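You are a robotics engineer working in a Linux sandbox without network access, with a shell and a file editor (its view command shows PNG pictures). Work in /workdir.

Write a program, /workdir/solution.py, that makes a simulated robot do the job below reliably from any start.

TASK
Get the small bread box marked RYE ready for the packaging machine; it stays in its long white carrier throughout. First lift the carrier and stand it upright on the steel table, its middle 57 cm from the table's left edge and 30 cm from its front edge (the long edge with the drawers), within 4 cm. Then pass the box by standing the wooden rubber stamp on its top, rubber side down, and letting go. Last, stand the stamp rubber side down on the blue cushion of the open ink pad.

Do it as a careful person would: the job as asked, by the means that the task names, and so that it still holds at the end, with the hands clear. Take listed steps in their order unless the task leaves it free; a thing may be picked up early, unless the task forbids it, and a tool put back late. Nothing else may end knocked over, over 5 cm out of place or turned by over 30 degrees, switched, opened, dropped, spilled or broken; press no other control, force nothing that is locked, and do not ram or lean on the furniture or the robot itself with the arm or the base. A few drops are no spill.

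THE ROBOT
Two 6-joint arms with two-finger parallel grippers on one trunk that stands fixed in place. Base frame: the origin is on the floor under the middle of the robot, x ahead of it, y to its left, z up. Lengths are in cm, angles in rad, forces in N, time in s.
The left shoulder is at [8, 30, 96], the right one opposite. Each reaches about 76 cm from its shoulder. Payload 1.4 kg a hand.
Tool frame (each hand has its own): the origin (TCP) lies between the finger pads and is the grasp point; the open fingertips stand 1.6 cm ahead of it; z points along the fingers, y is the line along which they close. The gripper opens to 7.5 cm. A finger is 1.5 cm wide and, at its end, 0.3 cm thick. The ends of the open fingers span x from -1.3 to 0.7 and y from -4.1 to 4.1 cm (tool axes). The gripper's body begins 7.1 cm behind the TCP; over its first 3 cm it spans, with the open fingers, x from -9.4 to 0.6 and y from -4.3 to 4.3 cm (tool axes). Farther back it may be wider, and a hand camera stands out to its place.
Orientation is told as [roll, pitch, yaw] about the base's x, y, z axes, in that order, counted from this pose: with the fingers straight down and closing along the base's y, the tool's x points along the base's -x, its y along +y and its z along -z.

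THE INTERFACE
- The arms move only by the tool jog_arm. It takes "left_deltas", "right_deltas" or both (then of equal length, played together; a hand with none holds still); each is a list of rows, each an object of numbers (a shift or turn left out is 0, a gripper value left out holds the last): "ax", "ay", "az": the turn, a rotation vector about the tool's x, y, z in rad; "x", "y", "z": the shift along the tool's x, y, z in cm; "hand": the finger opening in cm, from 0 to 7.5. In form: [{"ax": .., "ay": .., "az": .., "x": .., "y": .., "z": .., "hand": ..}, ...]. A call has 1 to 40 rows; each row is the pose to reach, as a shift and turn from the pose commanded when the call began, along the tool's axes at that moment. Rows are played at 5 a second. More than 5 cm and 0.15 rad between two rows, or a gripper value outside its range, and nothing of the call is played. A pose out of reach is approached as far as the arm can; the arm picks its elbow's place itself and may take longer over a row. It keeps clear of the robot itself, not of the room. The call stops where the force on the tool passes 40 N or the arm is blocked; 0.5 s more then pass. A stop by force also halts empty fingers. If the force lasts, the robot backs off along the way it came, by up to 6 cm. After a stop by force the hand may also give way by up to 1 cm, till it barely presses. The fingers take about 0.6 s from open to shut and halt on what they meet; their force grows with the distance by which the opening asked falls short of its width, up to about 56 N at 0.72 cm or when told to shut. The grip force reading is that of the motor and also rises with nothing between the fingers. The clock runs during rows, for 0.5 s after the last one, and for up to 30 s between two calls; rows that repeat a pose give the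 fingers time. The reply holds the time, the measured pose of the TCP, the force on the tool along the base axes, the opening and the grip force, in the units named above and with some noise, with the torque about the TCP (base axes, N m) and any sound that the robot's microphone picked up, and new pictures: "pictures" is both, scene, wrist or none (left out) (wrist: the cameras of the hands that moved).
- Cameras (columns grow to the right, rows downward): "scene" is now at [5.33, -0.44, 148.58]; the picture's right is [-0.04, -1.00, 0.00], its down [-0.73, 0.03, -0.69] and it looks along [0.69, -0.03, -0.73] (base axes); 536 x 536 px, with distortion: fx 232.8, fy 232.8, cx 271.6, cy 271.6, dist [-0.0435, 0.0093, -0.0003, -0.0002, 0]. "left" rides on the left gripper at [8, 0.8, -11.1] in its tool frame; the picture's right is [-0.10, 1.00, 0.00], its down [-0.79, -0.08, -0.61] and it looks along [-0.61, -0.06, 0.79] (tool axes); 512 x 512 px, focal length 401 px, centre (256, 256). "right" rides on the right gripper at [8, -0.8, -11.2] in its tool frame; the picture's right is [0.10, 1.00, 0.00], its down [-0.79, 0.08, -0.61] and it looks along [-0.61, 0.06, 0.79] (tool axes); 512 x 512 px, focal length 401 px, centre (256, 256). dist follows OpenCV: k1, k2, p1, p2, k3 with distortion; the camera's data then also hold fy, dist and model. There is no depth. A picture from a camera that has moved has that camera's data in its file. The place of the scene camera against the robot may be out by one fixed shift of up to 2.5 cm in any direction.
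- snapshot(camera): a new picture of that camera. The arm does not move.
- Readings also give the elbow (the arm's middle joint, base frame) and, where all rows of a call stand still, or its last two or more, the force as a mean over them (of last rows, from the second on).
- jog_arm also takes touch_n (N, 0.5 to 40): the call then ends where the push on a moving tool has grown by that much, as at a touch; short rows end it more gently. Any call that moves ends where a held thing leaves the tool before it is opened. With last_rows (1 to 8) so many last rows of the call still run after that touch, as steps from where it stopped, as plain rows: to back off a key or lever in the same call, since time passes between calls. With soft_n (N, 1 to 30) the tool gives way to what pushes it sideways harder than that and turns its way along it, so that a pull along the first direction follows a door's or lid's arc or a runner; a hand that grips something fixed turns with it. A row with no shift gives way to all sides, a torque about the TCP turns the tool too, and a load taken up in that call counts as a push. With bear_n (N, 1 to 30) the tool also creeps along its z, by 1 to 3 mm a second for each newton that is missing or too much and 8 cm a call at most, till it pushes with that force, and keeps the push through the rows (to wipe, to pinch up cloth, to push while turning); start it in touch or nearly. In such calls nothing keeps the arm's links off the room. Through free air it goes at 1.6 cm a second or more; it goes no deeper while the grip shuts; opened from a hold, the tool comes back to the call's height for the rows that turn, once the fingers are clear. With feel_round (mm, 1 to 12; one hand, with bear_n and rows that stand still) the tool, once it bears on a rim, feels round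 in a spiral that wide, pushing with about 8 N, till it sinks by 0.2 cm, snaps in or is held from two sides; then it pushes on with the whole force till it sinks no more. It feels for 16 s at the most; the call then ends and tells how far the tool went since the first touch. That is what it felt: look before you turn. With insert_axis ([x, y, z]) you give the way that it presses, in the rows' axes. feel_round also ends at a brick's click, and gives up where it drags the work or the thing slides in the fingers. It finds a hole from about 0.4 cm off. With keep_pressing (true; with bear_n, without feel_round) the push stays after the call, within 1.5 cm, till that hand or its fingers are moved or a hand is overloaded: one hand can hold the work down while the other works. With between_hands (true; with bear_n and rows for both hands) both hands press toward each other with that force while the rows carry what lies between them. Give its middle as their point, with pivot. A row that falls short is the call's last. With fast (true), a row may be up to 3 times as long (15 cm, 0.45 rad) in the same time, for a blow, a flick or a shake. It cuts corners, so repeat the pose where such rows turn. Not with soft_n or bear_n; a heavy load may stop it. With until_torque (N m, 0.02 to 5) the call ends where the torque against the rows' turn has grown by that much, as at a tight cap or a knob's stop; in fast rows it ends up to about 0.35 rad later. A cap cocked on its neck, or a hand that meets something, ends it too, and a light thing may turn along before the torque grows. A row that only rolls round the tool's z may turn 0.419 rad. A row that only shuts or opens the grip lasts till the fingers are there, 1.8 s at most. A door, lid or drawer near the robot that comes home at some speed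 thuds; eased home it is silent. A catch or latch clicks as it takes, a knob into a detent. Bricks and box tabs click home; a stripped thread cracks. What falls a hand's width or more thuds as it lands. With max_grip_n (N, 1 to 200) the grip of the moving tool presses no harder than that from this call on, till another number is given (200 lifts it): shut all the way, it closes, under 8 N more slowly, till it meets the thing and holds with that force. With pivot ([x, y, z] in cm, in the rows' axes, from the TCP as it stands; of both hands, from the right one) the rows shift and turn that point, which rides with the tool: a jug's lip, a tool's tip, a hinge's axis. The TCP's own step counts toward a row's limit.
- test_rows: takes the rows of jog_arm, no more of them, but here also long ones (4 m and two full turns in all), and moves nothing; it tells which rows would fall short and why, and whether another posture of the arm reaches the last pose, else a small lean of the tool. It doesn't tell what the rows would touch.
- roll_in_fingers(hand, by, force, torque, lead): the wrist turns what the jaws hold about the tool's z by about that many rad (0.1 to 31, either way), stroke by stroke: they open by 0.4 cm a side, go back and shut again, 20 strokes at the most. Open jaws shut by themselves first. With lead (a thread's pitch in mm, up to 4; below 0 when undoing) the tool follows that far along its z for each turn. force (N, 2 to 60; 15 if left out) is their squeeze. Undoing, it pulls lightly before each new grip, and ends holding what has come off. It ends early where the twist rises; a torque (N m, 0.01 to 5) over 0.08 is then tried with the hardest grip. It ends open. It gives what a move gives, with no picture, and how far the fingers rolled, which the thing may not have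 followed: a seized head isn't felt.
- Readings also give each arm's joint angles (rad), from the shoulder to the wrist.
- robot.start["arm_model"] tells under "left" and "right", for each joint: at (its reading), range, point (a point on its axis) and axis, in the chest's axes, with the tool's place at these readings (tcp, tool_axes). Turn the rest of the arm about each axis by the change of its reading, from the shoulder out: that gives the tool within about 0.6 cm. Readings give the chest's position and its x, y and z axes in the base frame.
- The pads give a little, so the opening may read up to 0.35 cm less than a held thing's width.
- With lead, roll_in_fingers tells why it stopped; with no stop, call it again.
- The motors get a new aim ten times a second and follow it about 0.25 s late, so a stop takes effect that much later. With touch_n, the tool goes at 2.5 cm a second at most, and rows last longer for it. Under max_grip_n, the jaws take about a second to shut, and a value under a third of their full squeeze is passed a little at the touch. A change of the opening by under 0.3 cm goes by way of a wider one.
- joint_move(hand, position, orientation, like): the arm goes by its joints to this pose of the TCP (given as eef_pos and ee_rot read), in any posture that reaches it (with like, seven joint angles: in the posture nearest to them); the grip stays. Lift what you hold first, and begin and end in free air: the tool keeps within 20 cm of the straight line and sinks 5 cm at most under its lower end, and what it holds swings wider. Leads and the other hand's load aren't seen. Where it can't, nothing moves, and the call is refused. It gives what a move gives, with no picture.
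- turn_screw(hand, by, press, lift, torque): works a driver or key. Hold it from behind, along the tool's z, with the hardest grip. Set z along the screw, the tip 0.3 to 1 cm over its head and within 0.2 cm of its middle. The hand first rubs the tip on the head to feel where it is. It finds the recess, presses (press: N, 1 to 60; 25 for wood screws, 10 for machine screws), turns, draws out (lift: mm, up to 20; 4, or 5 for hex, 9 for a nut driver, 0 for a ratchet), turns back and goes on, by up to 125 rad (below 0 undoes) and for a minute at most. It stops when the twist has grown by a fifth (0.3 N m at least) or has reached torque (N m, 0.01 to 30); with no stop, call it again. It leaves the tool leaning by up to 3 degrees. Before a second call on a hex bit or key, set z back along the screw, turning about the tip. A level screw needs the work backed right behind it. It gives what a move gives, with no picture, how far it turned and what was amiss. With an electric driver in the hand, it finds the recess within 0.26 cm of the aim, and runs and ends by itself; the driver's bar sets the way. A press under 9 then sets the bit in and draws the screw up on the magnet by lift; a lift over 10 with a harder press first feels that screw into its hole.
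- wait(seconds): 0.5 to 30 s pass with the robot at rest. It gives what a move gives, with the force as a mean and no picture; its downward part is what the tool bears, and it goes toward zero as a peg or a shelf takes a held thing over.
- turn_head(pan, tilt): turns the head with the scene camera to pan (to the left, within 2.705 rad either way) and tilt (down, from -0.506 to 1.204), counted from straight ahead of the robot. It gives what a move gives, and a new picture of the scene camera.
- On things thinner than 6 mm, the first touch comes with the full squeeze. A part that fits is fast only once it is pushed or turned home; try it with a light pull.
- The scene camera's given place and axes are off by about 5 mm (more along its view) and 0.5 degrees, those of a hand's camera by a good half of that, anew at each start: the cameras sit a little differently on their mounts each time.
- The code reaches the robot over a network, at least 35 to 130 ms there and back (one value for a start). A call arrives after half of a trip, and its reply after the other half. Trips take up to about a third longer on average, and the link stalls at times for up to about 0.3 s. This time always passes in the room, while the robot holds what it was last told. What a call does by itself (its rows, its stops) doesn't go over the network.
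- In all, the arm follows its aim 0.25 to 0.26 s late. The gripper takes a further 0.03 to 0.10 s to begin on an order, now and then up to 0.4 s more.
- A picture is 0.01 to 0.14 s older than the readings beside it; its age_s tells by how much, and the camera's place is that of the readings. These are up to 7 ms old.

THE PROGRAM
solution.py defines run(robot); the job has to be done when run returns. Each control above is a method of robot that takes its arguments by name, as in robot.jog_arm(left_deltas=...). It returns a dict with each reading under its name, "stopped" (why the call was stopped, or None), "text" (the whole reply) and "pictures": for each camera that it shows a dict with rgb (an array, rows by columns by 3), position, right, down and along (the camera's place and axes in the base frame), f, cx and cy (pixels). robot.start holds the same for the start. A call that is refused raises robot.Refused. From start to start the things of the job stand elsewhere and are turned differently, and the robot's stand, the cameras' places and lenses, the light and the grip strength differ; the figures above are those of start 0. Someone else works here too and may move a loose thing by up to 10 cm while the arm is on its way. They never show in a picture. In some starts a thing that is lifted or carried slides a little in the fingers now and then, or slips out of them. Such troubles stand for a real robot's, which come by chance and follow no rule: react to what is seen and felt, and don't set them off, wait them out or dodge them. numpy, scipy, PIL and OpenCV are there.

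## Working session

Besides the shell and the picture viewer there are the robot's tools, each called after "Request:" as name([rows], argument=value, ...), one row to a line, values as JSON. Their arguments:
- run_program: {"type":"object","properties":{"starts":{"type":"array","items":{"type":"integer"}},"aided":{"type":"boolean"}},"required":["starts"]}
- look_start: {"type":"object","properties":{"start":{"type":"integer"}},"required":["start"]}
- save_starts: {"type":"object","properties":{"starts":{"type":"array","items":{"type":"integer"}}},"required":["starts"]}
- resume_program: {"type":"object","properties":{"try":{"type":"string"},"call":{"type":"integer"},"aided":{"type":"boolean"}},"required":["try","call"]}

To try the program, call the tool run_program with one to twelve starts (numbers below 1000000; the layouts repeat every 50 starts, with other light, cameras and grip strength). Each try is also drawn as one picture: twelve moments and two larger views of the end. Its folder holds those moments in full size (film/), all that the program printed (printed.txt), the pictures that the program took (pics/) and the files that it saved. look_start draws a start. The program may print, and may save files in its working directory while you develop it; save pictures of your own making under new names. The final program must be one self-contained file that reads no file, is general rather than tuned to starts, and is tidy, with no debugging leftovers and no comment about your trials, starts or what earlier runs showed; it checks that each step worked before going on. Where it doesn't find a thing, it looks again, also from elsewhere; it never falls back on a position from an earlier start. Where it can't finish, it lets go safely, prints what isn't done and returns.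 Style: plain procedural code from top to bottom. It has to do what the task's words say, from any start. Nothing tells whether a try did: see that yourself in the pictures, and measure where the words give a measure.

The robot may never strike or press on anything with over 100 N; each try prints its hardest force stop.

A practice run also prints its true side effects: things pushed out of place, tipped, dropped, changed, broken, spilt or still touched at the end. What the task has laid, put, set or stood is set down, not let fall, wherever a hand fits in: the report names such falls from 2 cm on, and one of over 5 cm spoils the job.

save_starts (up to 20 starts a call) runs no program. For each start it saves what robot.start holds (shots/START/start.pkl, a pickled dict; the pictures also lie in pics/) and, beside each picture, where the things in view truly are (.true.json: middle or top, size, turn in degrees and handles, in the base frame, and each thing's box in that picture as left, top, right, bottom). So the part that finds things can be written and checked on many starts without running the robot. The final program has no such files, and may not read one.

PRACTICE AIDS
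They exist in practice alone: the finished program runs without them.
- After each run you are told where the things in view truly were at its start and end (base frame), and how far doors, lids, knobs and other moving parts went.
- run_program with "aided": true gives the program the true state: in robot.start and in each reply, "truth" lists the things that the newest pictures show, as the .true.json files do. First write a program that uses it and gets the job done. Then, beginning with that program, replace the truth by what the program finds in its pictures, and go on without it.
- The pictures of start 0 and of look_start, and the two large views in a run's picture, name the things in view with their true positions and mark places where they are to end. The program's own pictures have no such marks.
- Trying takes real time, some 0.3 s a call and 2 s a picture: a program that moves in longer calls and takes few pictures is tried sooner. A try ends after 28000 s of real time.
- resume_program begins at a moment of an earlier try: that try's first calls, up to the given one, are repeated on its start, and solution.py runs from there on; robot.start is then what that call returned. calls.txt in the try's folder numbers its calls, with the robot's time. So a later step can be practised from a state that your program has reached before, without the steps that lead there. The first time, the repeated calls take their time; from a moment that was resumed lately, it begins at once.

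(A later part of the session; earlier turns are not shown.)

View /workdir/dev/m.png

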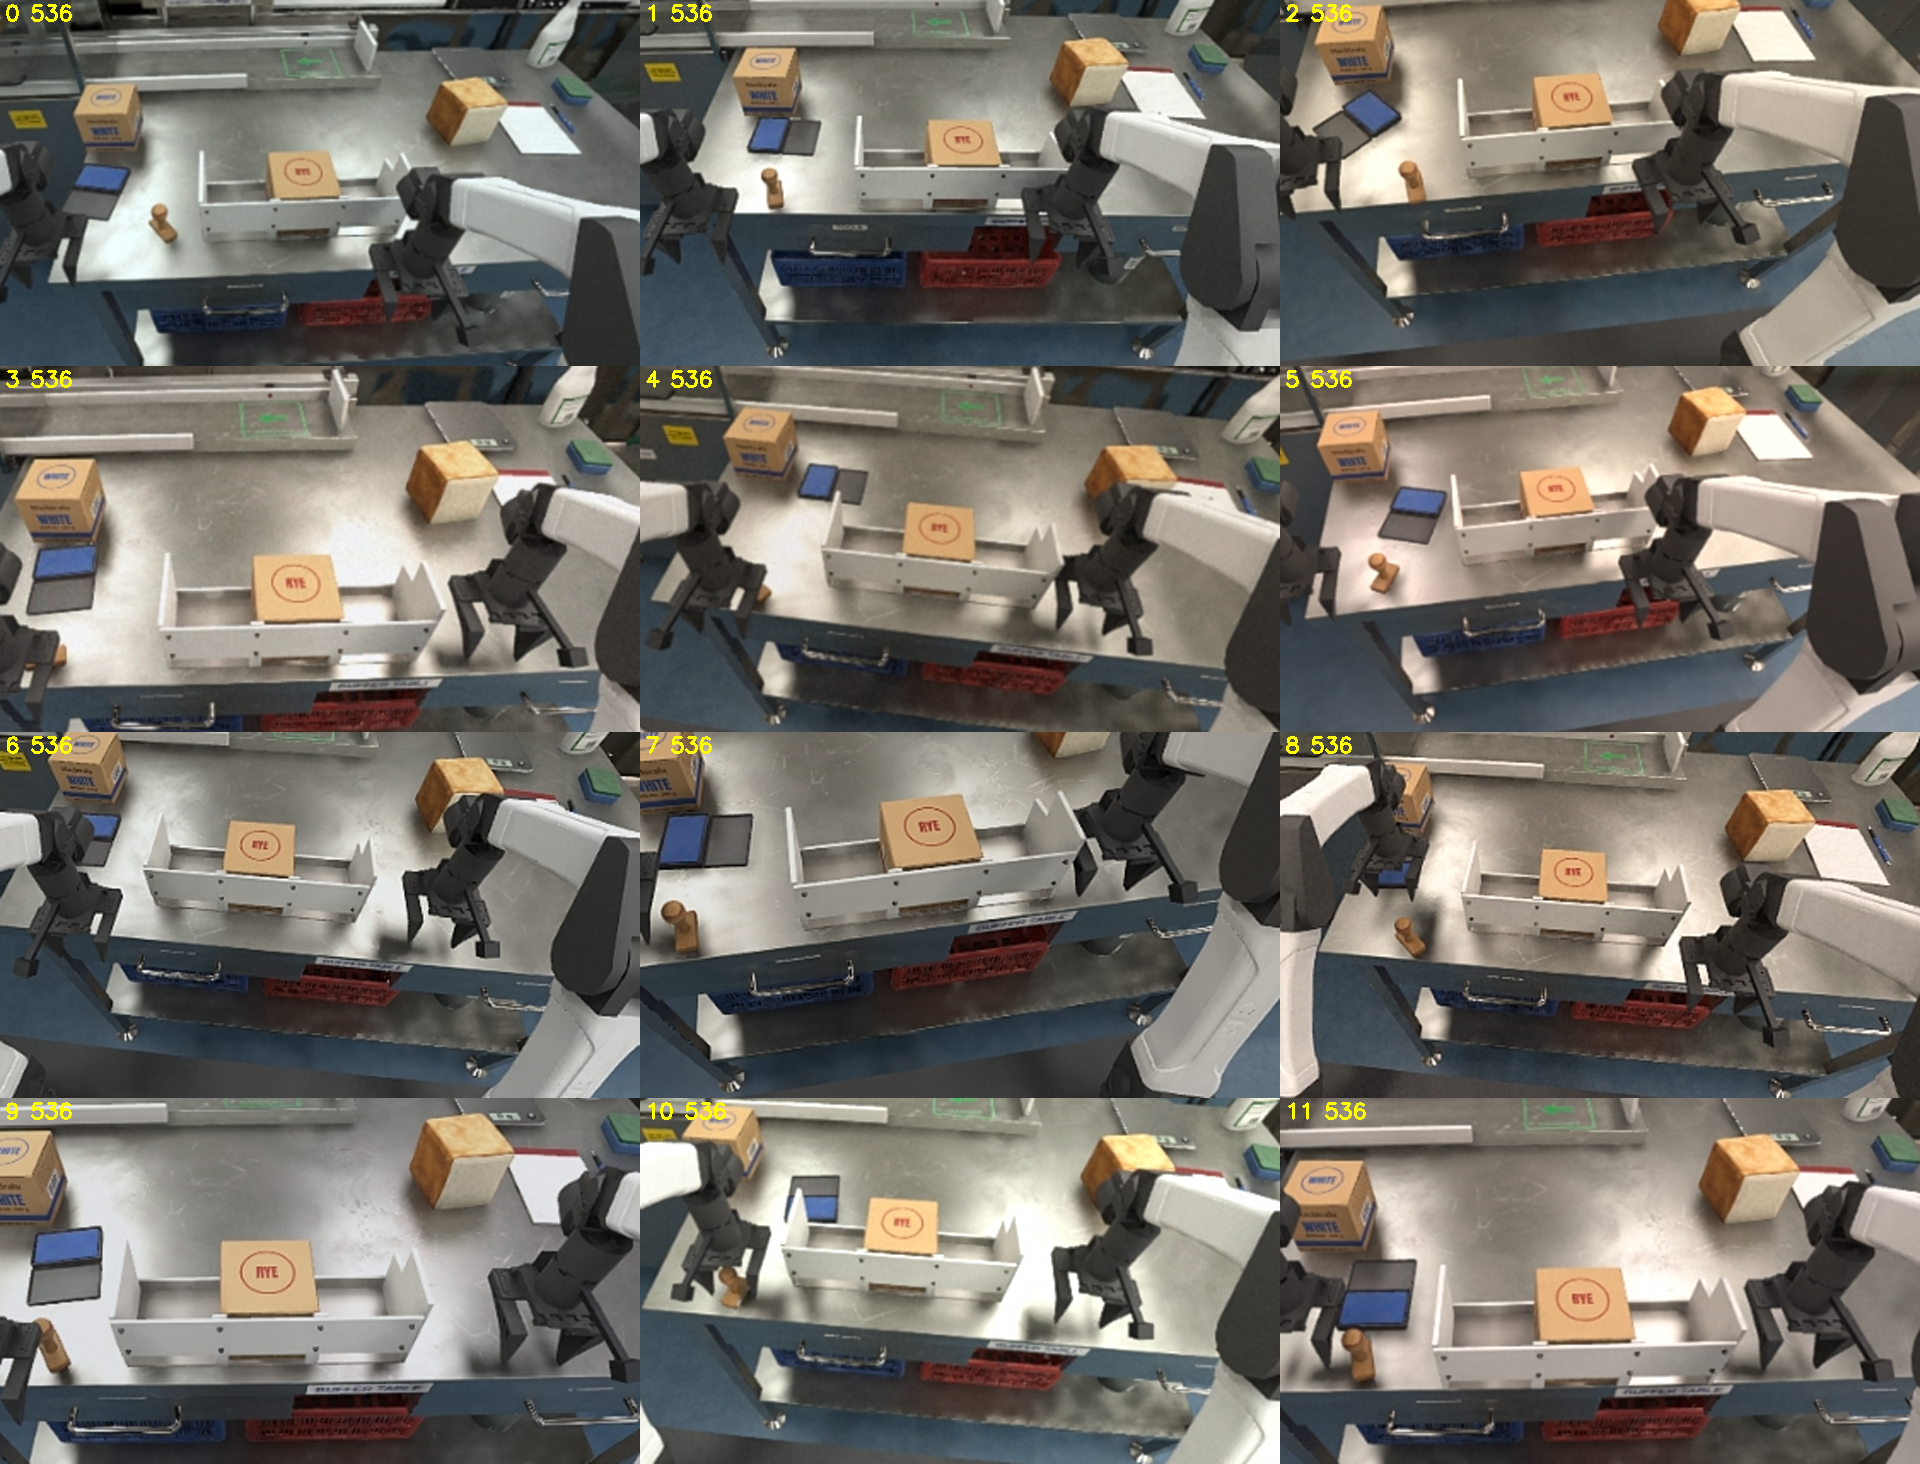

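View /workdir/dev/z.png

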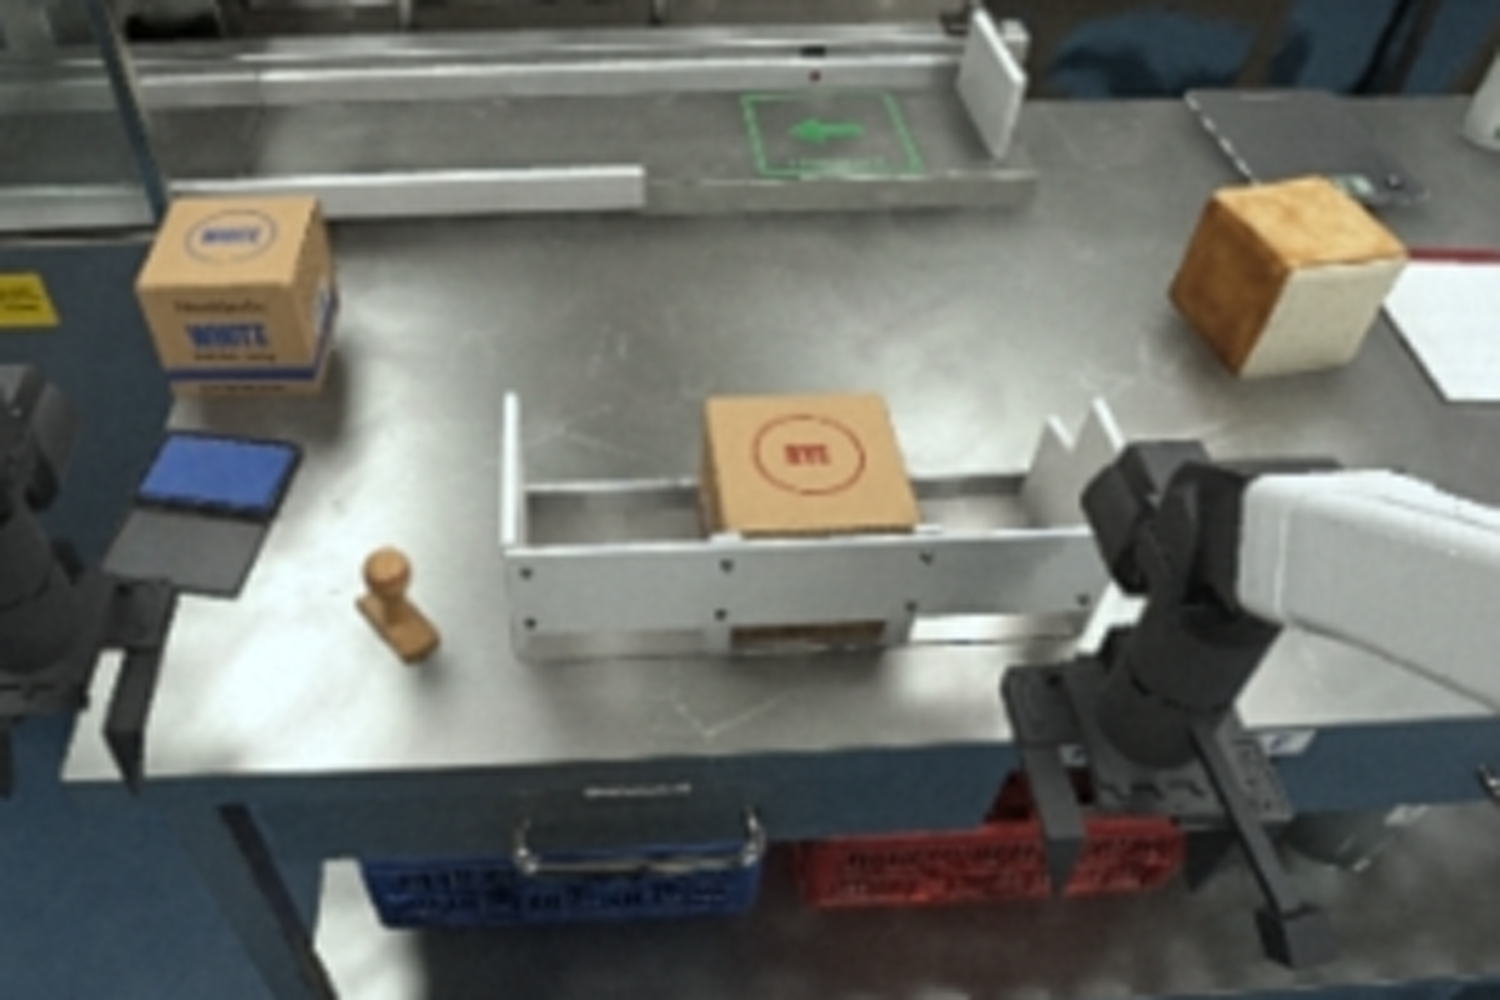

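```bash
cd /workdir; cat > dev/kin.py <<'E'
import numpy as np, pickle
from scipy.spatial.transform import Rotation as Rot
R0=np.diag([-1.,1,-1])
def rpy(r,p,y): return Rot.from_euler('xyz',[r,p,y]).as_matrix()@R0
def rod(a,t):
    K=np.array([[0,-a[2],a[1]],[a[2],0,-a[0]],[-a[1],a[0],0]])
    return np.eye(3)+np.sin(t)*K+(1-np.cos(t))*K@K
IDX=[0,1,3,4,5,6]
def fk(m,q,chest=np.array([0,0,96.])):
    R=np.eye(3);t=np.zeros(3);pts=[];axs=[]
    for i in IDX:
        a=np.array(m['axis'][i]);a=a/np.linalg.norm(a);p=np.array(m['point'][i])
        pts.append(R@p+t+chest);axs.append(R@a)
        Q=rod(a,q[i]-m['at'][i])
        t=R@(p-Q@p)+t;R=R@Q
    return R@np.array(m['tcp'])+t+chest,R@np.array(m['tool_axes']).T,np.array(pts),np.array(axs)
def ik(m,p,R,q0=None,margin=0.03,it=80):
    q=np.array(m['at'] if q0 is None else q0,float)
    rg=np.array(m['range'])
    for k in range(it):
        P,Q,pts,axs=fk(m,q)
        e=np.r_[p-P,20*Rot.from_matrix(R@Q.T).as_rotvec()]
        if np.linalg.norm(e)<0.01:break
        J=np.vstack([np.cross(axs,P-pts).T,20*axs.T])
        d=J.T@np.linalg.solve(J@J.T+1.0*np.eye(6),e)
        d*=min(1,0.3/np.abs(d).max())
        q[IDX]=np.clip(q[IDX]+d,rg[IDX,0]+margin,rg[IDX,1]-margin)
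    return q,np.linalg.norm(e)
if __name__=='__main__':
    d=pickle.load(open('shots/0/start.pkl','rb'))
    M=d['arm_model']
    for side,y in (('left',4),('left',15),('left',-5),('right',-34),('right',-44)):
      for z in (98,102):
        out=[]
        for pit in (0,-30,-45,-60,-70,-80,-90,-100):
            q=None;ok=[]
            for x in np.arange(25,90,1.):
                q,e=ik(M[side],np.array([x,y,z]),rpy(0,np.radians(pit),0),q)
                if e<0.1: ok.append(x)
            out.append((pit,(int(ok[0]),int(ok[-1])) if ok else None))
        print(side,y,z,out)
E
python3 dev/kin.py
```

```text
left 4 98 [(0, (25, 34)), (-30, (25, 53)), (-45, (25, 61)), (-60, (25, 68)), (-70, (25, 72)), (-80, (25, 75)), (-90, (25, 77)), (-100, (48, 78))]
left 4 102 [(0, None), (-30, (25, 50)), (-45, (25, 58)), (-60, (25, 66)), (-70, (25, 71)), (-80, (25, 74)), (-90, (25, 76)), (-100, (40, 77))]
left 15 98 [(0, (25, 40)), (-30, (25, 59)), (-45, (25, 66)), (-60, (25, 73)), (-70, (25, 76)), (-80, (25, 79)), (-90, (29, 81)), (-100, (52, 82))]
left 15 102 [(0, (25, 31)), (-30, (25, 56)), (-45, (25, 64)), (-60, (25, 71)), (-70, (25, 75)), (-80, (25, 78)), (-90, (25, 80)), (-100, (33, 81))]
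left -5 98 [(0, None), (-30, (25, 46)), (-45, (25, 54)), (-60, (25, 62)), (-70, (25, 66)), (-80, (25, 70)), (-90, (25, 72)), (-100, (43, 73))]
left -5 102 [(0, None), (-30, (25, 41)), (-45, (25, 51)), (-60, (25, 59)), (-70, (25, 64)), (-80, (25, 68)), (-90, (25, 71)), (-100, (38, 72))]
right -34 98 [(0, (25, 43)), (-30, (25, 61)), (-45, (25, 68)), (-60, (25, 75)), (-70, (25, 78)), (-80, (27, 81)), (-90, (39, 83)), (-100, (54, 83))]
right -34 102 [(0, (25, 34)), (-30, (25, 58)), (-45, (25, 66)), (-60, (25, 73)), (-70, (25, 77)), (-80, (25, 80)), (-90, (28, 82)), (-100, (39, 83))]
right -44 98 [(0, (25, 41)), (-30, (25, 59)), (-45, (25, 66)), (-60, (25, 73)), (-70, (25, 77)), (-80, (25, 79)), (-90, (31, 81)), (-100, (52, 82))]
right -44 102 [(0, (25, 31)), (-30, (25, 56)), (-45, (25, 64)), (-60, (25, 71)), (-70, (25, 75)), (-80, (25, 78)), (-90, (25, 81)), (-100, (33, 82))]
```

Request:
save_starts(starts=[20,21,22,23,24,25,26,27,28,29])

```text
shots/20: start.pkl, pics/000_scene.true.json, pics/000_right.true.json, pics/000_left.true.json
shots/21: start.pkl, pics/000_scene.true.json, pics/000_right.true.json, pics/000_left.true.json
shots/22: start.pkl, pics/000_scene.true.json, pics/000_right.true.json, pics/000_left.true.json
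shots/23: start.pkl, pics/000_scene.true.json, pics/000_right.true.json, pics/000_left.true.json
shots/24: start.pkl, pics/000_scene.true.json, pics/000_right.true.json, pics/000_left.true.json
shots/25: start.pkl, pics/000_scene.true.json, pics/000_right.true.json, pics/000_left.true.json
shots/26: start.pkl, pics/000_scene.true.json, pics/000_right.true.json, pics/000_left.true.json
shots/27: start.pkl, pics/000_scene.true.json, pics/000_right.true.json, pics/000_left.true.json
shots/28: start.pkl, pics/000_scene.true.json, pics/000_right.true.json, pics/000_left.true.json
shots/29: start.pkl, pics/000_scene.true.json, pics/000_right.true.json, pics/000_left.true.json
```

```bash
cd /workdir; cat > dev/tab.py <<'E'
import json,pickle,os
for s in range(50):
    if not os.path.exists(f'shots/{s}'):continue
    T={}
    for c in('left','right','scene'):
        t=json.load(open(f'shots/{s}/pics/000_{c}.true.json'))
        for x in t['things']: T[x['name']+('T' if 'top' in x else '')]=x
    d=pickle.load(open(f'shots/{s}/start.pkl','rb'))
    g=lambda n,k='centre':(T[n][k][:2],T[n]['yaw']) if n in T else None
    tb=T['buffer tableT']['top']
    print(s,'goal',(tb[0]-9,tb[1]+14),T['buffer tableT']['yaw'],'car',g('walled loaf carrier'),'st',g('rubber stamp'),'pad',g('ink padT','top'),'wh',g('small white bread box'),[round(v) for v in d['left_eef_pos']],[round(v) for v in d['right_eef_pos']])
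E
python3 dev/tab.py
```

```text
0 goal (71.0, -25.0) -90.0 car ([54.5, -15.4], 0.0) st ([51.5, 11.6], -143.0) pad ([66.2, 26.2], 79.0) wh ([82.0, 25.7], -92.0) [40, 30, 89] [31, -30, 88]
1 goal (81.0, -15.0) -90.0 car ([58.2, -15.1], 0.0) st ([55.0, 20.2], -166.0) pad ([72.4, 24.5], 176.0) wh None [40, 30, 89] [40, -30, 88]
2 goal (71.0, -15.0) -90.0 car ([51.0, -15.1], 0.0) st ([43.5, 13.5], -169.0) pad ([62.8, 23.0], 41.0) wh ([78.5, 26.0], -92.0) [40, 30, 89] [31, -30, 88]
3 goal (66.0, -10.0) -90.0 car ([44.6, -10.1], 0.0) st ([40.4, 27.9], 102.0) pad ([60.2, 29.2], 96.0) wh ([72.1, 31.0], -92.0) [31, 30, 89] [38, -41, 89]
4 goal (66.0, -10.0) -90.0 car ([49.5, -4.2], 0.0) st ([40.5, 27.9], 60.0) pad ([71.1, 22.8], 179.0) wh None [31, 30, 89] [40, -30, 88]
5 goal (71.0, -25.0) -90.0 car ([54.5, -16.2], 0.0) st ([47.2, 17.5], 154.0) pad ([66.6, 11.4], 72.0) wh ([82.0, 24.9], -92.0) [40, 30, 89] [31, -30, 88]
6 goal (66.0, -5.0) -90.0 car ([49.5, 1.3], 0.0) st ([40.4, 36.4], 103.0) pad None wh None [31, 30, 89] [40, -30, 88]
7 goal (66.0, -15.0) -90.0 car ([44.4, -15.1], 0.0) st ([40.3, 20.8], -175.0) pad ([58.1, 22.2], 174.0) wh ([71.9, 26.0], -92.0) [40, 30, 89] [38, -41, 89]
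8 goal (66.0, -15.0) -90.0 car ([49.5, -5.4], 0.0) st ([39.4, 24.2], 49.0) pad ([56.2, 32.3], -85.0) wh ([77.0, 35.7], -92.0) [50, 30, 89] [31, -30, 88]
9 goal (66.0, -5.0) -90.0 car ([44.8, -5.1], 0.0) st ([40.9, 24.4], -150.0) pad ([60.5, 26.1], 97.0) wh ([72.3, 36.0], -92.0) [31, 30, 89] [38, -41, 89]
10 goal (66.0, -10.0) -90.0 car ([49.5, 1.1], 0.0) st ([40.5, 29.9], -14.0) pad ([62.7, 20.3], -84.0) wh ([77.0, 42.2], -92.0) [40, 30, 89] [40, -30, 88]
11 goal (66.0, -10.0) -90.0 car ([41.9, -10.1], 0.0) st ([40.5, 21.2], -164.0) pad ([49.8, 21.0], -90.0) wh ([69.4, 31.0], -92.0) [40, 30, 89] [38, -41, 89]
12 goal (66.0, -10.0) -90.0 car ([49.5, 0.7], 0.0) st ([47.4, 37.5], -170.0) pad ([58.8, 26.9], -3.0) wh ([77.0, 41.8], -92.0) [39, 30, 90] [40, -30, 88]
13 goal (71.0, -25.0) -90.0 car ([50.4, -25.1], 0.0) st ([46.0, 11.9], -31.0) pad ([64.1, 6.8], 16.0) wh ([77.9, 16.0], -92.0) [40, 30, 88] [31, -30, 88]
14 goal (71.0, -15.0) -90.0 car ([54.5, -11.8], 0.0) st ([47.7, 12.4], -29.0) pad ([63.7, 15.2], 87.0) wh ([82.0, 29.3], -92.0) [40, 30, 89] [31, -30, 88]
15 goal (66.0, -15.0) -90.0 car ([49.5, -5.1], 0.0) st ([41.1, 27.0], -145.0) pad ([58.3, 37.1], -151.0) wh None [31, 30, 89] [31, -30, 88]
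16 goal (71.0, -15.0) -90.0 car ([46.9, -15.1], 0.0) st ([43.8, 12.6], 86.0) pad ([54.8, 16.0], -90.0) wh ([74.4, 26.0], -92.0) [40, 30, 89] [30, -24, 88]
17 goal (71.0, -15.0) -90.0 car ([54.5, -8.6], 0.0) st ([47.8, 29.6], 83.0) pad ([62.0, 26.2], -11.0) wh ([82.0, 32.5], -92.0) [40, 30, 89] [31, -30, 88]
18 goal (71.0, -10.0) -90.0 car ([54.5, -13.9], 0.0) st ([47.0, 24.4], -53.0) pad ([63.0, 31.8], -93.0) wh None [31, 30, 89] [31, -30, 89]
19 goal (76.0, -20.0) -90.0 car ([51.9, -20.1], 0.0) st ([50.4, 15.5], -56.0) pad ([59.8, 11.0], -90.0) wh ([79.4, 21.0], -92.0) [40, 30, 89] [31, -30, 88]
20 goal (66.0, -5.0) -90.0 car ([49.5, -0.8], 0.0) st ([45.6, 28.6], 54.0) pad None wh ([77.0, 40.3], -92.0) [40, 30, 89] [40, -30, 89]
21 goal (66.0, -10.0) -90.0 car ([41.7, -10.1], 0.0) st ([40.0, 23.4], -44.0) pad ([63.7, 16.5], 86.0) wh ([69.2, 31.0], -92.0) [50, 30, 89] [38, -41, 88]
22 goal (61.0, -10.0) -90.0 car ([44.5, -2.7], 0.0) st ([35.9, 21.9], 161.0) pad ([59.4, 22.3], -165.0) wh ([72.0, 38.4], -92.0) [40, 30, 89] [40, -30, 88]
23 goal (61.0, -15.0) -90.0 car ([44.5, -10.4], 0.0) st ([37.2, 20.0], -153.0) pad ([52.5, 20.9], -33.0) wh ([72.0, 30.7], -92.0) [40, 30, 89] [38, -41, 89]
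24 goal (66.0, -10.0) -90.0 car ([49.5, -1.1], 0.0) st None pad ([60.9, 31.0], 26.0) wh None [31, 30, 89] [40, -30, 89]
25 goal (66.0, -10.0) -90.0 car ([43.7, -10.1], 0.0) st ([39.2, 14.2], -129.0) pad ([51.6, 21.0], -90.0) wh ([71.2, 31.0], -92.0) [40, 30, 89] [38, -41, 88]
26 goal (71.0, -15.0) -90.0 car ([54.5, -20.2], 0.0) st ([43.8, 12.3], 76.0) pad ([64.8, 11.5], 1.0) wh ([82.0, 20.9], -92.0) [40, 30, 88] [31, -30, 88]
27 goal (71.0, -5.0) -90.0 car ([54.5, -1.2], 0.0) st ([48.8, 27.9], -128.0) pad None wh ([82.0, 39.9], -92.0) [40, 30, 89] [40, -30, 89]
28 goal (66.0, -20.0) -90.0 car ([49.5, -9.0], 0.0) st ([43.9, 16.4], -109.0) pad ([62.9, 24.7], 30.0) wh ([77.0, 32.1], -92.0) [40, 30, 89] [31, -30, 88]
29 goal (71.0, -5.0) -90.0 car ([48.5, -5.1], 0.0) st ([45.6, 23.0], 17.0) pad ([64.3, 32.9], 96.0) wh None [30, 30, 89] [30, -30, 88]
```

```bash
cd /workdir; cat > dev/base.py <<'E'
import numpy as np, cv2, pickle
from scipy.spatial.transform import Rotation as Rot
R0=np.diag([-1.,1,-1])
S={}
def rpy(r,p,y): return Rot.from_euler('xyz',np.radians([r,p,y])).as_matrix()@R0
def pose(h):
    r=S['r']; return np.array(r[h+'_eef_pos']),Rot.from_euler('xyz',r[h+'_ee_rot']).as_matrix()@R0
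def note(r):
    S['r']=r; return r
def go(robot,goals,hand=None,step=3.,turn=.12,hold=0,**kw):
    D={}
    for h,(p,R) in goals.items():
        p0,Q=pose(h); D[h]=(Q.T@(np.array(p)-p0),Rot.from_matrix(Q.T@R).as_rotvec())
    n=int(max(1,max(max(np.ceil(np.linalg.norm(d)/step),np.ceil(np.linalg.norm(w)/turn)) for d,w in D.values())))
    a={}
    for h,(d,w) in D.items():
        rows=[]
        for i in list(range(1,n+1))+[n]*hold:
            row=dict(zip(('x','y','z','ax','ay','az'),map(float,np.r_[d,w]*i/n)))
            if hand is not None: row['hand']=hand
            rows.append(row)
        a[h+'_deltas']=rows
    r=note(robot.jog_arm(**a,**kw))
    for h,(p,R) in goals.items():
        p0,Q=pose(h)
        print(h,'aim',np.round(p,1),'err',np.round(p0-p,2),np.round(np.degrees(Rot.from_matrix(Q@R.T).as_rotvec()),1),'F',r[h+'_force'],'w',r[h+'_gripper_width'],r[h+'_gripper_force'],r['stopped'],r['clock'])
    return r
E
cat dev/base.py > solution.py; cat >> solution.py <<'E'
def run(robot):
    note(robot.start)
    print(robot.start.keys())
    L,Rr=pose('left'),pose('right')
    go(robot,{'left':(L[0]+[0,0,10],L[1]),'right':(Rr[0]+[0,0,10],Rr[1])})
    go(robot,{'left':([36,42,108],rpy(0,-30,0)),'right':([32,-48,108],rpy(0,-30,0))})
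    r=robot.turn_head(pan=-0.1,tilt=0.85); note(r); print(r['text'])
    go(robot,{'left':([42,15,106],rpy(0,-10,0)),'right':([42,-34,112],rpy(0,-10,0))},pictures='both')
    go(robot,{'left':([45,12,110],rpy(0,-10,-45)),'right':([45,-42,110],rpy(0,-10,45))},pictures='both')
    go(robot,{'left':([42,20,100],rpy(0,-30,-45)),'right':([42,-48,100],rpy(0,-30,45))},pictures='both')
    go(robot,{'left':([42,25,106],rpy(0,-30,0)),'right':([36,-48,106],rpy(0,-30,0))})
    go(robot,{'left':([44,11.6,96],rpy(0,-30,0)),'right':([36,-20,102],rpy(0,-25,0))},pictures='both')
    go(robot,{'left':([46,20,106],rpy(0,-30,0))})
    go(robot,{'left':([56,26,100],rpy(0,-25,0))},pictures='both')
    print(S['r']['text'])
    print(S['r'].get('truth'))
E
```

```text
(no output)
```

Request:
run_program(starts=[0], aided=true)

```text
start 0: the program ran to its end; ended at 17 s after 10 calls; force stops 0; side effects: none; picture: runs/004_start0/film.png
truly, at the start (base frame, cm): walled loaf carrier middle [54.5, -15.4, 92.9], turned 0.0 degrees; buffer table top [80.0, -39.0, 86.0], turned -90.0 degrees; rubber stamp middle [51.5, 11.6, 89.9], turned -143.0 degrees; small rye bread box middle [55.0, -15.3, 92.0], turned -90.0 degrees; ink pad top [66.2, 26.2, 87.4], turned 79.0 degrees; ink pad middle [62.6, 26.9, 86.8], turned 79.0 degrees; tool drawer middle [57.5, -4.0, 74.3], slid to 0.0 (shut 0.0, open 36.0); small white bread box middle [82.0, 25.7, 91.5], turned -92.0 degrees
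truly, at the end (base frame, cm): walled loaf carrier middle [54.5, -15.4, 92.9], turned 0.0 degrees; rubber stamp middle [51.5, 11.6, 89.9], turned -143.0 degrees; small rye bread box middle [55.0, -15.3, 92.0], turned -90.0 degrees; ink pad top [66.2, 26.2, 87.4], turned 79.0 degrees; ink pad middle [62.6, 26.9, 86.8], turned 79.0 degrees; small white bread box middle [82.0, 25.7, 91.5], turned -92.0 degrees; tool drawer middle [57.5, -4.0, 74.3], slid to 0.0 (shut 0.0, open 36.0)
truly, parts that move: tool drawer slides from 0 (shut) to 360 (open) mm: 0 at the start, 0 to 0 on the way, 0 at the end; supply drawer slides from 0 (shut) to 360 (open) mm: 0 at the start, 0 to 0 on the way, 0 at the end
8 100] err [-0.06  0.36 -0.13] [-0.1 -0.   0.2] F [-3.0, 2.2, -1.8] w 7.49 0.1 None 9.1
left aim [ 42  25 106] err [ 0.06 -0.34 -0.27] [-0.4 -0.2 -1.6] F [-4.5, 0.0, -5.4] w 7.49 0.1 None 11.0
right aim [ 36 -48 106] err [ 0.35 -0.13 -0.12] [0.3 0.1 1. ] F [3.6, -1.3, 2.9] w 7.49 0.1 None 11.0
left aim [44.  11.6 96. ] err [0.16 0.39 0.65] [-0.2 -0.6  0.5] F [-1.5, 1.0, 0.6] w 7.49 0.0 None 13.6
right aim [ 36 -20 102] err [ 0.2  -0.01 -0.17] [-0.1  0.  -0.7] F [-3.1, -2.2, -2.4] w 7.49 0.0 None 13.6
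left aim [ 46  20 106] err [-0.14 -0.2  -0.29] [ 0.5 -0.3  0.6] F [-7.5, 0.7, -5.8] w 7.49 0.1 None 15.2
left aim [ 56  26 100] err [ 0.02 -0.16  0.32] [-0.  -0.1 -0.1] F [-14.0, 0.5, -5.9] w 7.49 0.0 None 17.0
clock: 17.0
left_eef_pos: [56.02, 25.84, 100.32]
left_ee_rot: [0.0, -0.438, -0.002]
left_force: [-14.0, 0.5, -5.9]
left_ft_torque: [0.08, -0.07, 0.03]
left_gripper_width: 7.49
left_gripper_force: 0.0
left_joint angles: [0.087, 0.777, 0.0, 0.665, 1.264, 1.607, 0.079]
left_elbow: [26.39, 28.19, 114.79]
right_eef_pos: [36.22, -20.0, 101.84]
right_ee_rot: [-0.002, -0.436, -0.009]
right_force: [-3.0, -2.2, -2.5]
right_ft_torque: [0.02, -0.03, 0.05]
right_gripper_width: 7.49
right_gripper_force: 0.0
right_joint angles: [0.354, -0.038, 0.0, 1.723, 1.047, 1.724, 0.333]
right_elbow: [6.9, -29.61, 122.39]
left joints allow a turn about the tool's z of: [2.094, -1.92]
chest position: [-0.0, 0.02, 96.01]
chest axes: [[1.0, 0.0, 0.0], [0.0, 1.0, 0.0], [0.0, 0.0, 1.0]]
head pan, tilt: [-0.101, 0.848]
[{'name': 'walled loaf carrier', 'centre': [54.5, -15.4, 92.9], 'size': [14.6, 38.7, 13.8], 'yaw': 0.0, 'tilt': 0, 'foot_top_z': [86.0, 99.8]}, {'name': 'rubber stamp', 'centre': [51.5, 11.6, 89.9], 'size': [6.2, 3.2, 7.8], 'yaw': -143.0, 'tilt': 0, 'foot_top_z': [86.0, 93.8], 'handles': [[51.5, 11.6, 92.1]]}, {'name': 'small rye bread box', 'centre': [55.0, -15.3, 92.0], 'size': [12.0, 12.0, 11.0], 'yaw': -90.0, 'tilt': 0, 'foot_top_z': [86.5, 97.5]}, {'name': 'ink pad', 'top': [66.2, 26.2, 87.4], 'size': [9.6, 5.8], 'yaw': 79.0}, {'name': 'ink pad', 'centre': [62.6, 26.9, 86.8], 'size': [11.0, 14.4, 1.6], 'yaw': 79.0, 'tilt': 0, 'foot_top_z': [86.0, 87.6]}, {'name': 'small white bread box', 'centre': [82.0, 25.7, 91.5], 'size': [12.0, 12.0, 11.0], 'yaw': -92.0, 'tilt': 0, 'foot_top_z':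 [86.0, 97.0]}, {'name': 'tool drawer', 'centre': [57.5, -4.0, 74.3], 'handles': [[39.2, -4.0, 75.0]], 'moves': 'slides', 'axis': [-1.0, 0.0, 0.0], 'now': 0.0, 'shut_open': [0.0, 36.0]}]
```

```bash
cd /workdir; ls runs/004_start0 runs/004_start0/*/; cat runs/004_start0/calls.txt; head -c 3000 runs/004_start0/printed.txt; cat > dev/mm.py <<'E'
import sys,cv2,numpy as np,glob
# usage: mm.py out cols size files...
out,cols,size=sys.argv[1],int(sys.argv[2]),int(sys.argv[3])
ims=[]
for f in sys.argv[4:]:
    im=cv2.imread(f)
    if 'left' in f.split('/')[-1] or 'right' in f.split('/')[-1]: im=im[::-1,::-1].copy()
    im=cv2.resize(im,(size,size),interpolation=cv2.INTER_CUBIC if size>im.shape[0] else cv2.INTER_AREA)
    cv2.putText(im,f.split('/')[1][-8:]+' '+f.split('/')[-1][:-4],(5,18),0,.55,(0,255,255),2)
    ims.append(im)
while len(ims)%cols: ims.append(ims[0]*0)
cv2.imwrite(out,np.vstack([np.hstack(ims[i:i+cols]) for i in range(0,len(ims),cols)]))
E
python3 dev/mm.py dev/m.png 3 600 $(ls runs/004_start0/pics/*_{left,right}.png | grep -v 000_| sort)
```

```text
runs/004_start0:
calls.txt
film
film.png
pics
printed.txt
solution.py

runs/004_start0/film/:
00_0s.png
01_5s.png
02_5s.png
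03_6s.png
04_7s.png
05_7s.png
06_9s.png
07_9s.png
08_14s.png
09_17s.png
10_17s.png
11_17s.png

runs/004_start0/pics/:
000_left.json
000_left.png
000_right.json
000_right.png
000_scene.json
000_scene.png
003_scene.json
003_scene.png
004_left.json
004_left.png
004_right.json
004_right.png
004_scene.json
004_scene.png
005_left.json
005_left.png
005_right.json
005_right.png
005_scene.json
005_scene.png
006_left.json
006_left.png
006_right.json
006_right.png
006_scene.json
006_scene.png
008_left.json
008_left.png
008_right.json
008_right.png
008_scene.json
008_scene.png
010_left.json
010_left.png
010_scene.json
010_scene.png
1 1.4 s jog_arm
2 3.4 s jog_arm
3 4.5 s turn_head
4 6.3 s jog_arm
5 7.1 s jog_arm
6 9.1 s jog_arm
7 11.0 s jog_arm
8 13.6 s jog_arm
9 15.2 s jog_arm
10 17.0 s jog_arm
dict_keys(['stopped', 'text', 'clock', 'left_eef_pos', 'left_ee_rot', 'left_force', 'left_ft_torque', 'left_gripper_width', 'left_gripper_force', 'left_joint angles', 'left_elbow', 'right_eef_pos', 'right_ee_rot', 'right_force', 'right_ft_torque', 'right_gripper_width', 'right_gripper_force', 'right_joint angles', 'right_elbow', 'chest position', 'chest axes', 'head pan, tilt', 'truth', 'pictures', 'arm_model'])
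left aim [39.7 30.1 98.5] err [-0.08  0.04 -0.66] [0. 1. 0.] F [-1.3, 0.3, -3.5] w 7.49 0.1 None 1.4
right aim [ 30.7 -30.2  98.5] err [-0.14 -0.08 -0.32] [ 0.   0.8 -0.1] F [-0.4, 1.4, -2.3] w 7.49 0.0 None 1.4
left aim [ 36  42 108] err [-0.03  0.02  0.52] [-0.1 -0.4  0.1] F [5.6, 3.6, 4.1] w 7.49 0.1 None 3.4
right aim [ 32 -48 108] err [-0.04  0.3   0.28] [-0.3 -0.4 -0.1] F [0.4, 1.4, -0.5] w 7.49 0.0 None 3.4
clock: 4.5
left_eef_pos: [35.95, 42.06, 108.57]
left_ee_rot: [0.0, -0.536, 0.001]
left_force: [2.9, 1.3, 2.2]
left_ft_torque: [-0.03, 0.03, 0.0]
left_gripper_width: 7.49
left_gripper_force: 0.0
left_joint angles: [-0.445, -0.038, 0.0, 1.473, 1.213, 1.351, -0.387]
left_elbow: [6.91, 30.4, 122.39]
right_eef_pos: [31.97, -47.7, 108.28]
right_ee_rot: [-0.005, -0.531, 0.001]
right_force: [-1.0, 1.8, -1.8]
right_ft_torque: [0.01, 0.01, -0.07]
right_gripper_width: 7.49
right_gripper_force: 0.1
right_joint angles: [-0.689, -0.033, 0.0, 1.471, 1.276, 1.246, -0.62]
right_elbow: [6.91, -30.69, 122.39]
chest position: [-0.0, 0.02, 96.01]
chest axes: [[1.0, 0.0, 0.0], [0.0, 1.0, 0.0], [0.0, 0.0, 1.0]]
head pan, tilt: [-0.101, 0.848]
left aim [ 42  15 106] err [-2.45 10.66  1.02] [-0.2 -8.9 -0.6] F [-5.5, 0.4, -5.9] w 7.49 0.1 None 6.3
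right aim [ 42 -34 112] err [-4.64 -6.36 -1.53] [  0.  -10.2   0.3] F [0.4, -0.5, 2.2] w 7.49 0.1 None 6.3
left aim [ 45  12 110] err [-4.75 11.88 -2.68] [-2.9 -7.3 39. ] F [-4.5, 1.7, -3.9] w 7.49 0.0 None 7.1
right aim [ 45 -42 110] err [-7.41  1.47  0.31] [  3.8  -9.2 -43.5] F [-1.7, 0.3, -1.1] w 7.49 0.1 None 7.1
left aim [ 42  20 100] err [-0.06  0.09 -0.01] [0.3 1.1 0.3] F [5.6, -0.9, 2.7] w 7.49 0.1 None 9.1
right aim [ 42 -48 100] err [-0.06  0.36 -0.13] [-0.1 -0.   0.2] F [-3.0, 2.2, -1.8] w 7.49 0.1 None 9.1
left aim [ 42  25 106] err [ 0.06 -0.34 -0.27] [-0.4 -0.2 -1.6] F [-4.5, 0.0, -5.4] w 7.49 0.1 None 11.0
right aim [ 36 -48 106] err [ 0.35 -0.13 -0.12] [0.3 0.1 1. ] F [3.6, -1.3, 2.9] w 7.49 0.1 None 11.0
left aim [44.  11.6 96. ] err [0.16 0.39 0.65] [-0.2 -0.6  0.5] F [-1.5, 1.0, 0.6] w 7.49 0.0 None 13.6
right aim [ 36 -20 102] err [ 0.2  -0.01 -0.17] [-0.1  0.  -0.7] F [-3.1, -2.2, -2.4] w 7.49 0.0 None 13.6
left aim [ 46  20 106] err [-0.14 -0.2  -0.29] [ 0.5 -0.3  0.6] F [-7.5, 0.7, -5.8] w 7.49 0.1 None 15.2
left aim [ 56  26 100] err [ 0.02 -0.16  0.32] [-0.  -0.1 -0.1] F [-14.0, 0.5, -5.9] w 7.49 0.0 None 17.0
clock: 17.0
left_eef_pos: [56.02, 25.84, 100.32]
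left_ee_rot: [0.0, -0.438, -0.002]
left_force: [-14.0, 0.5, -5.9]
left_ft_torque: [0.08, -0.07, 0.03]
left_gripper_width: 7.49
lef
```

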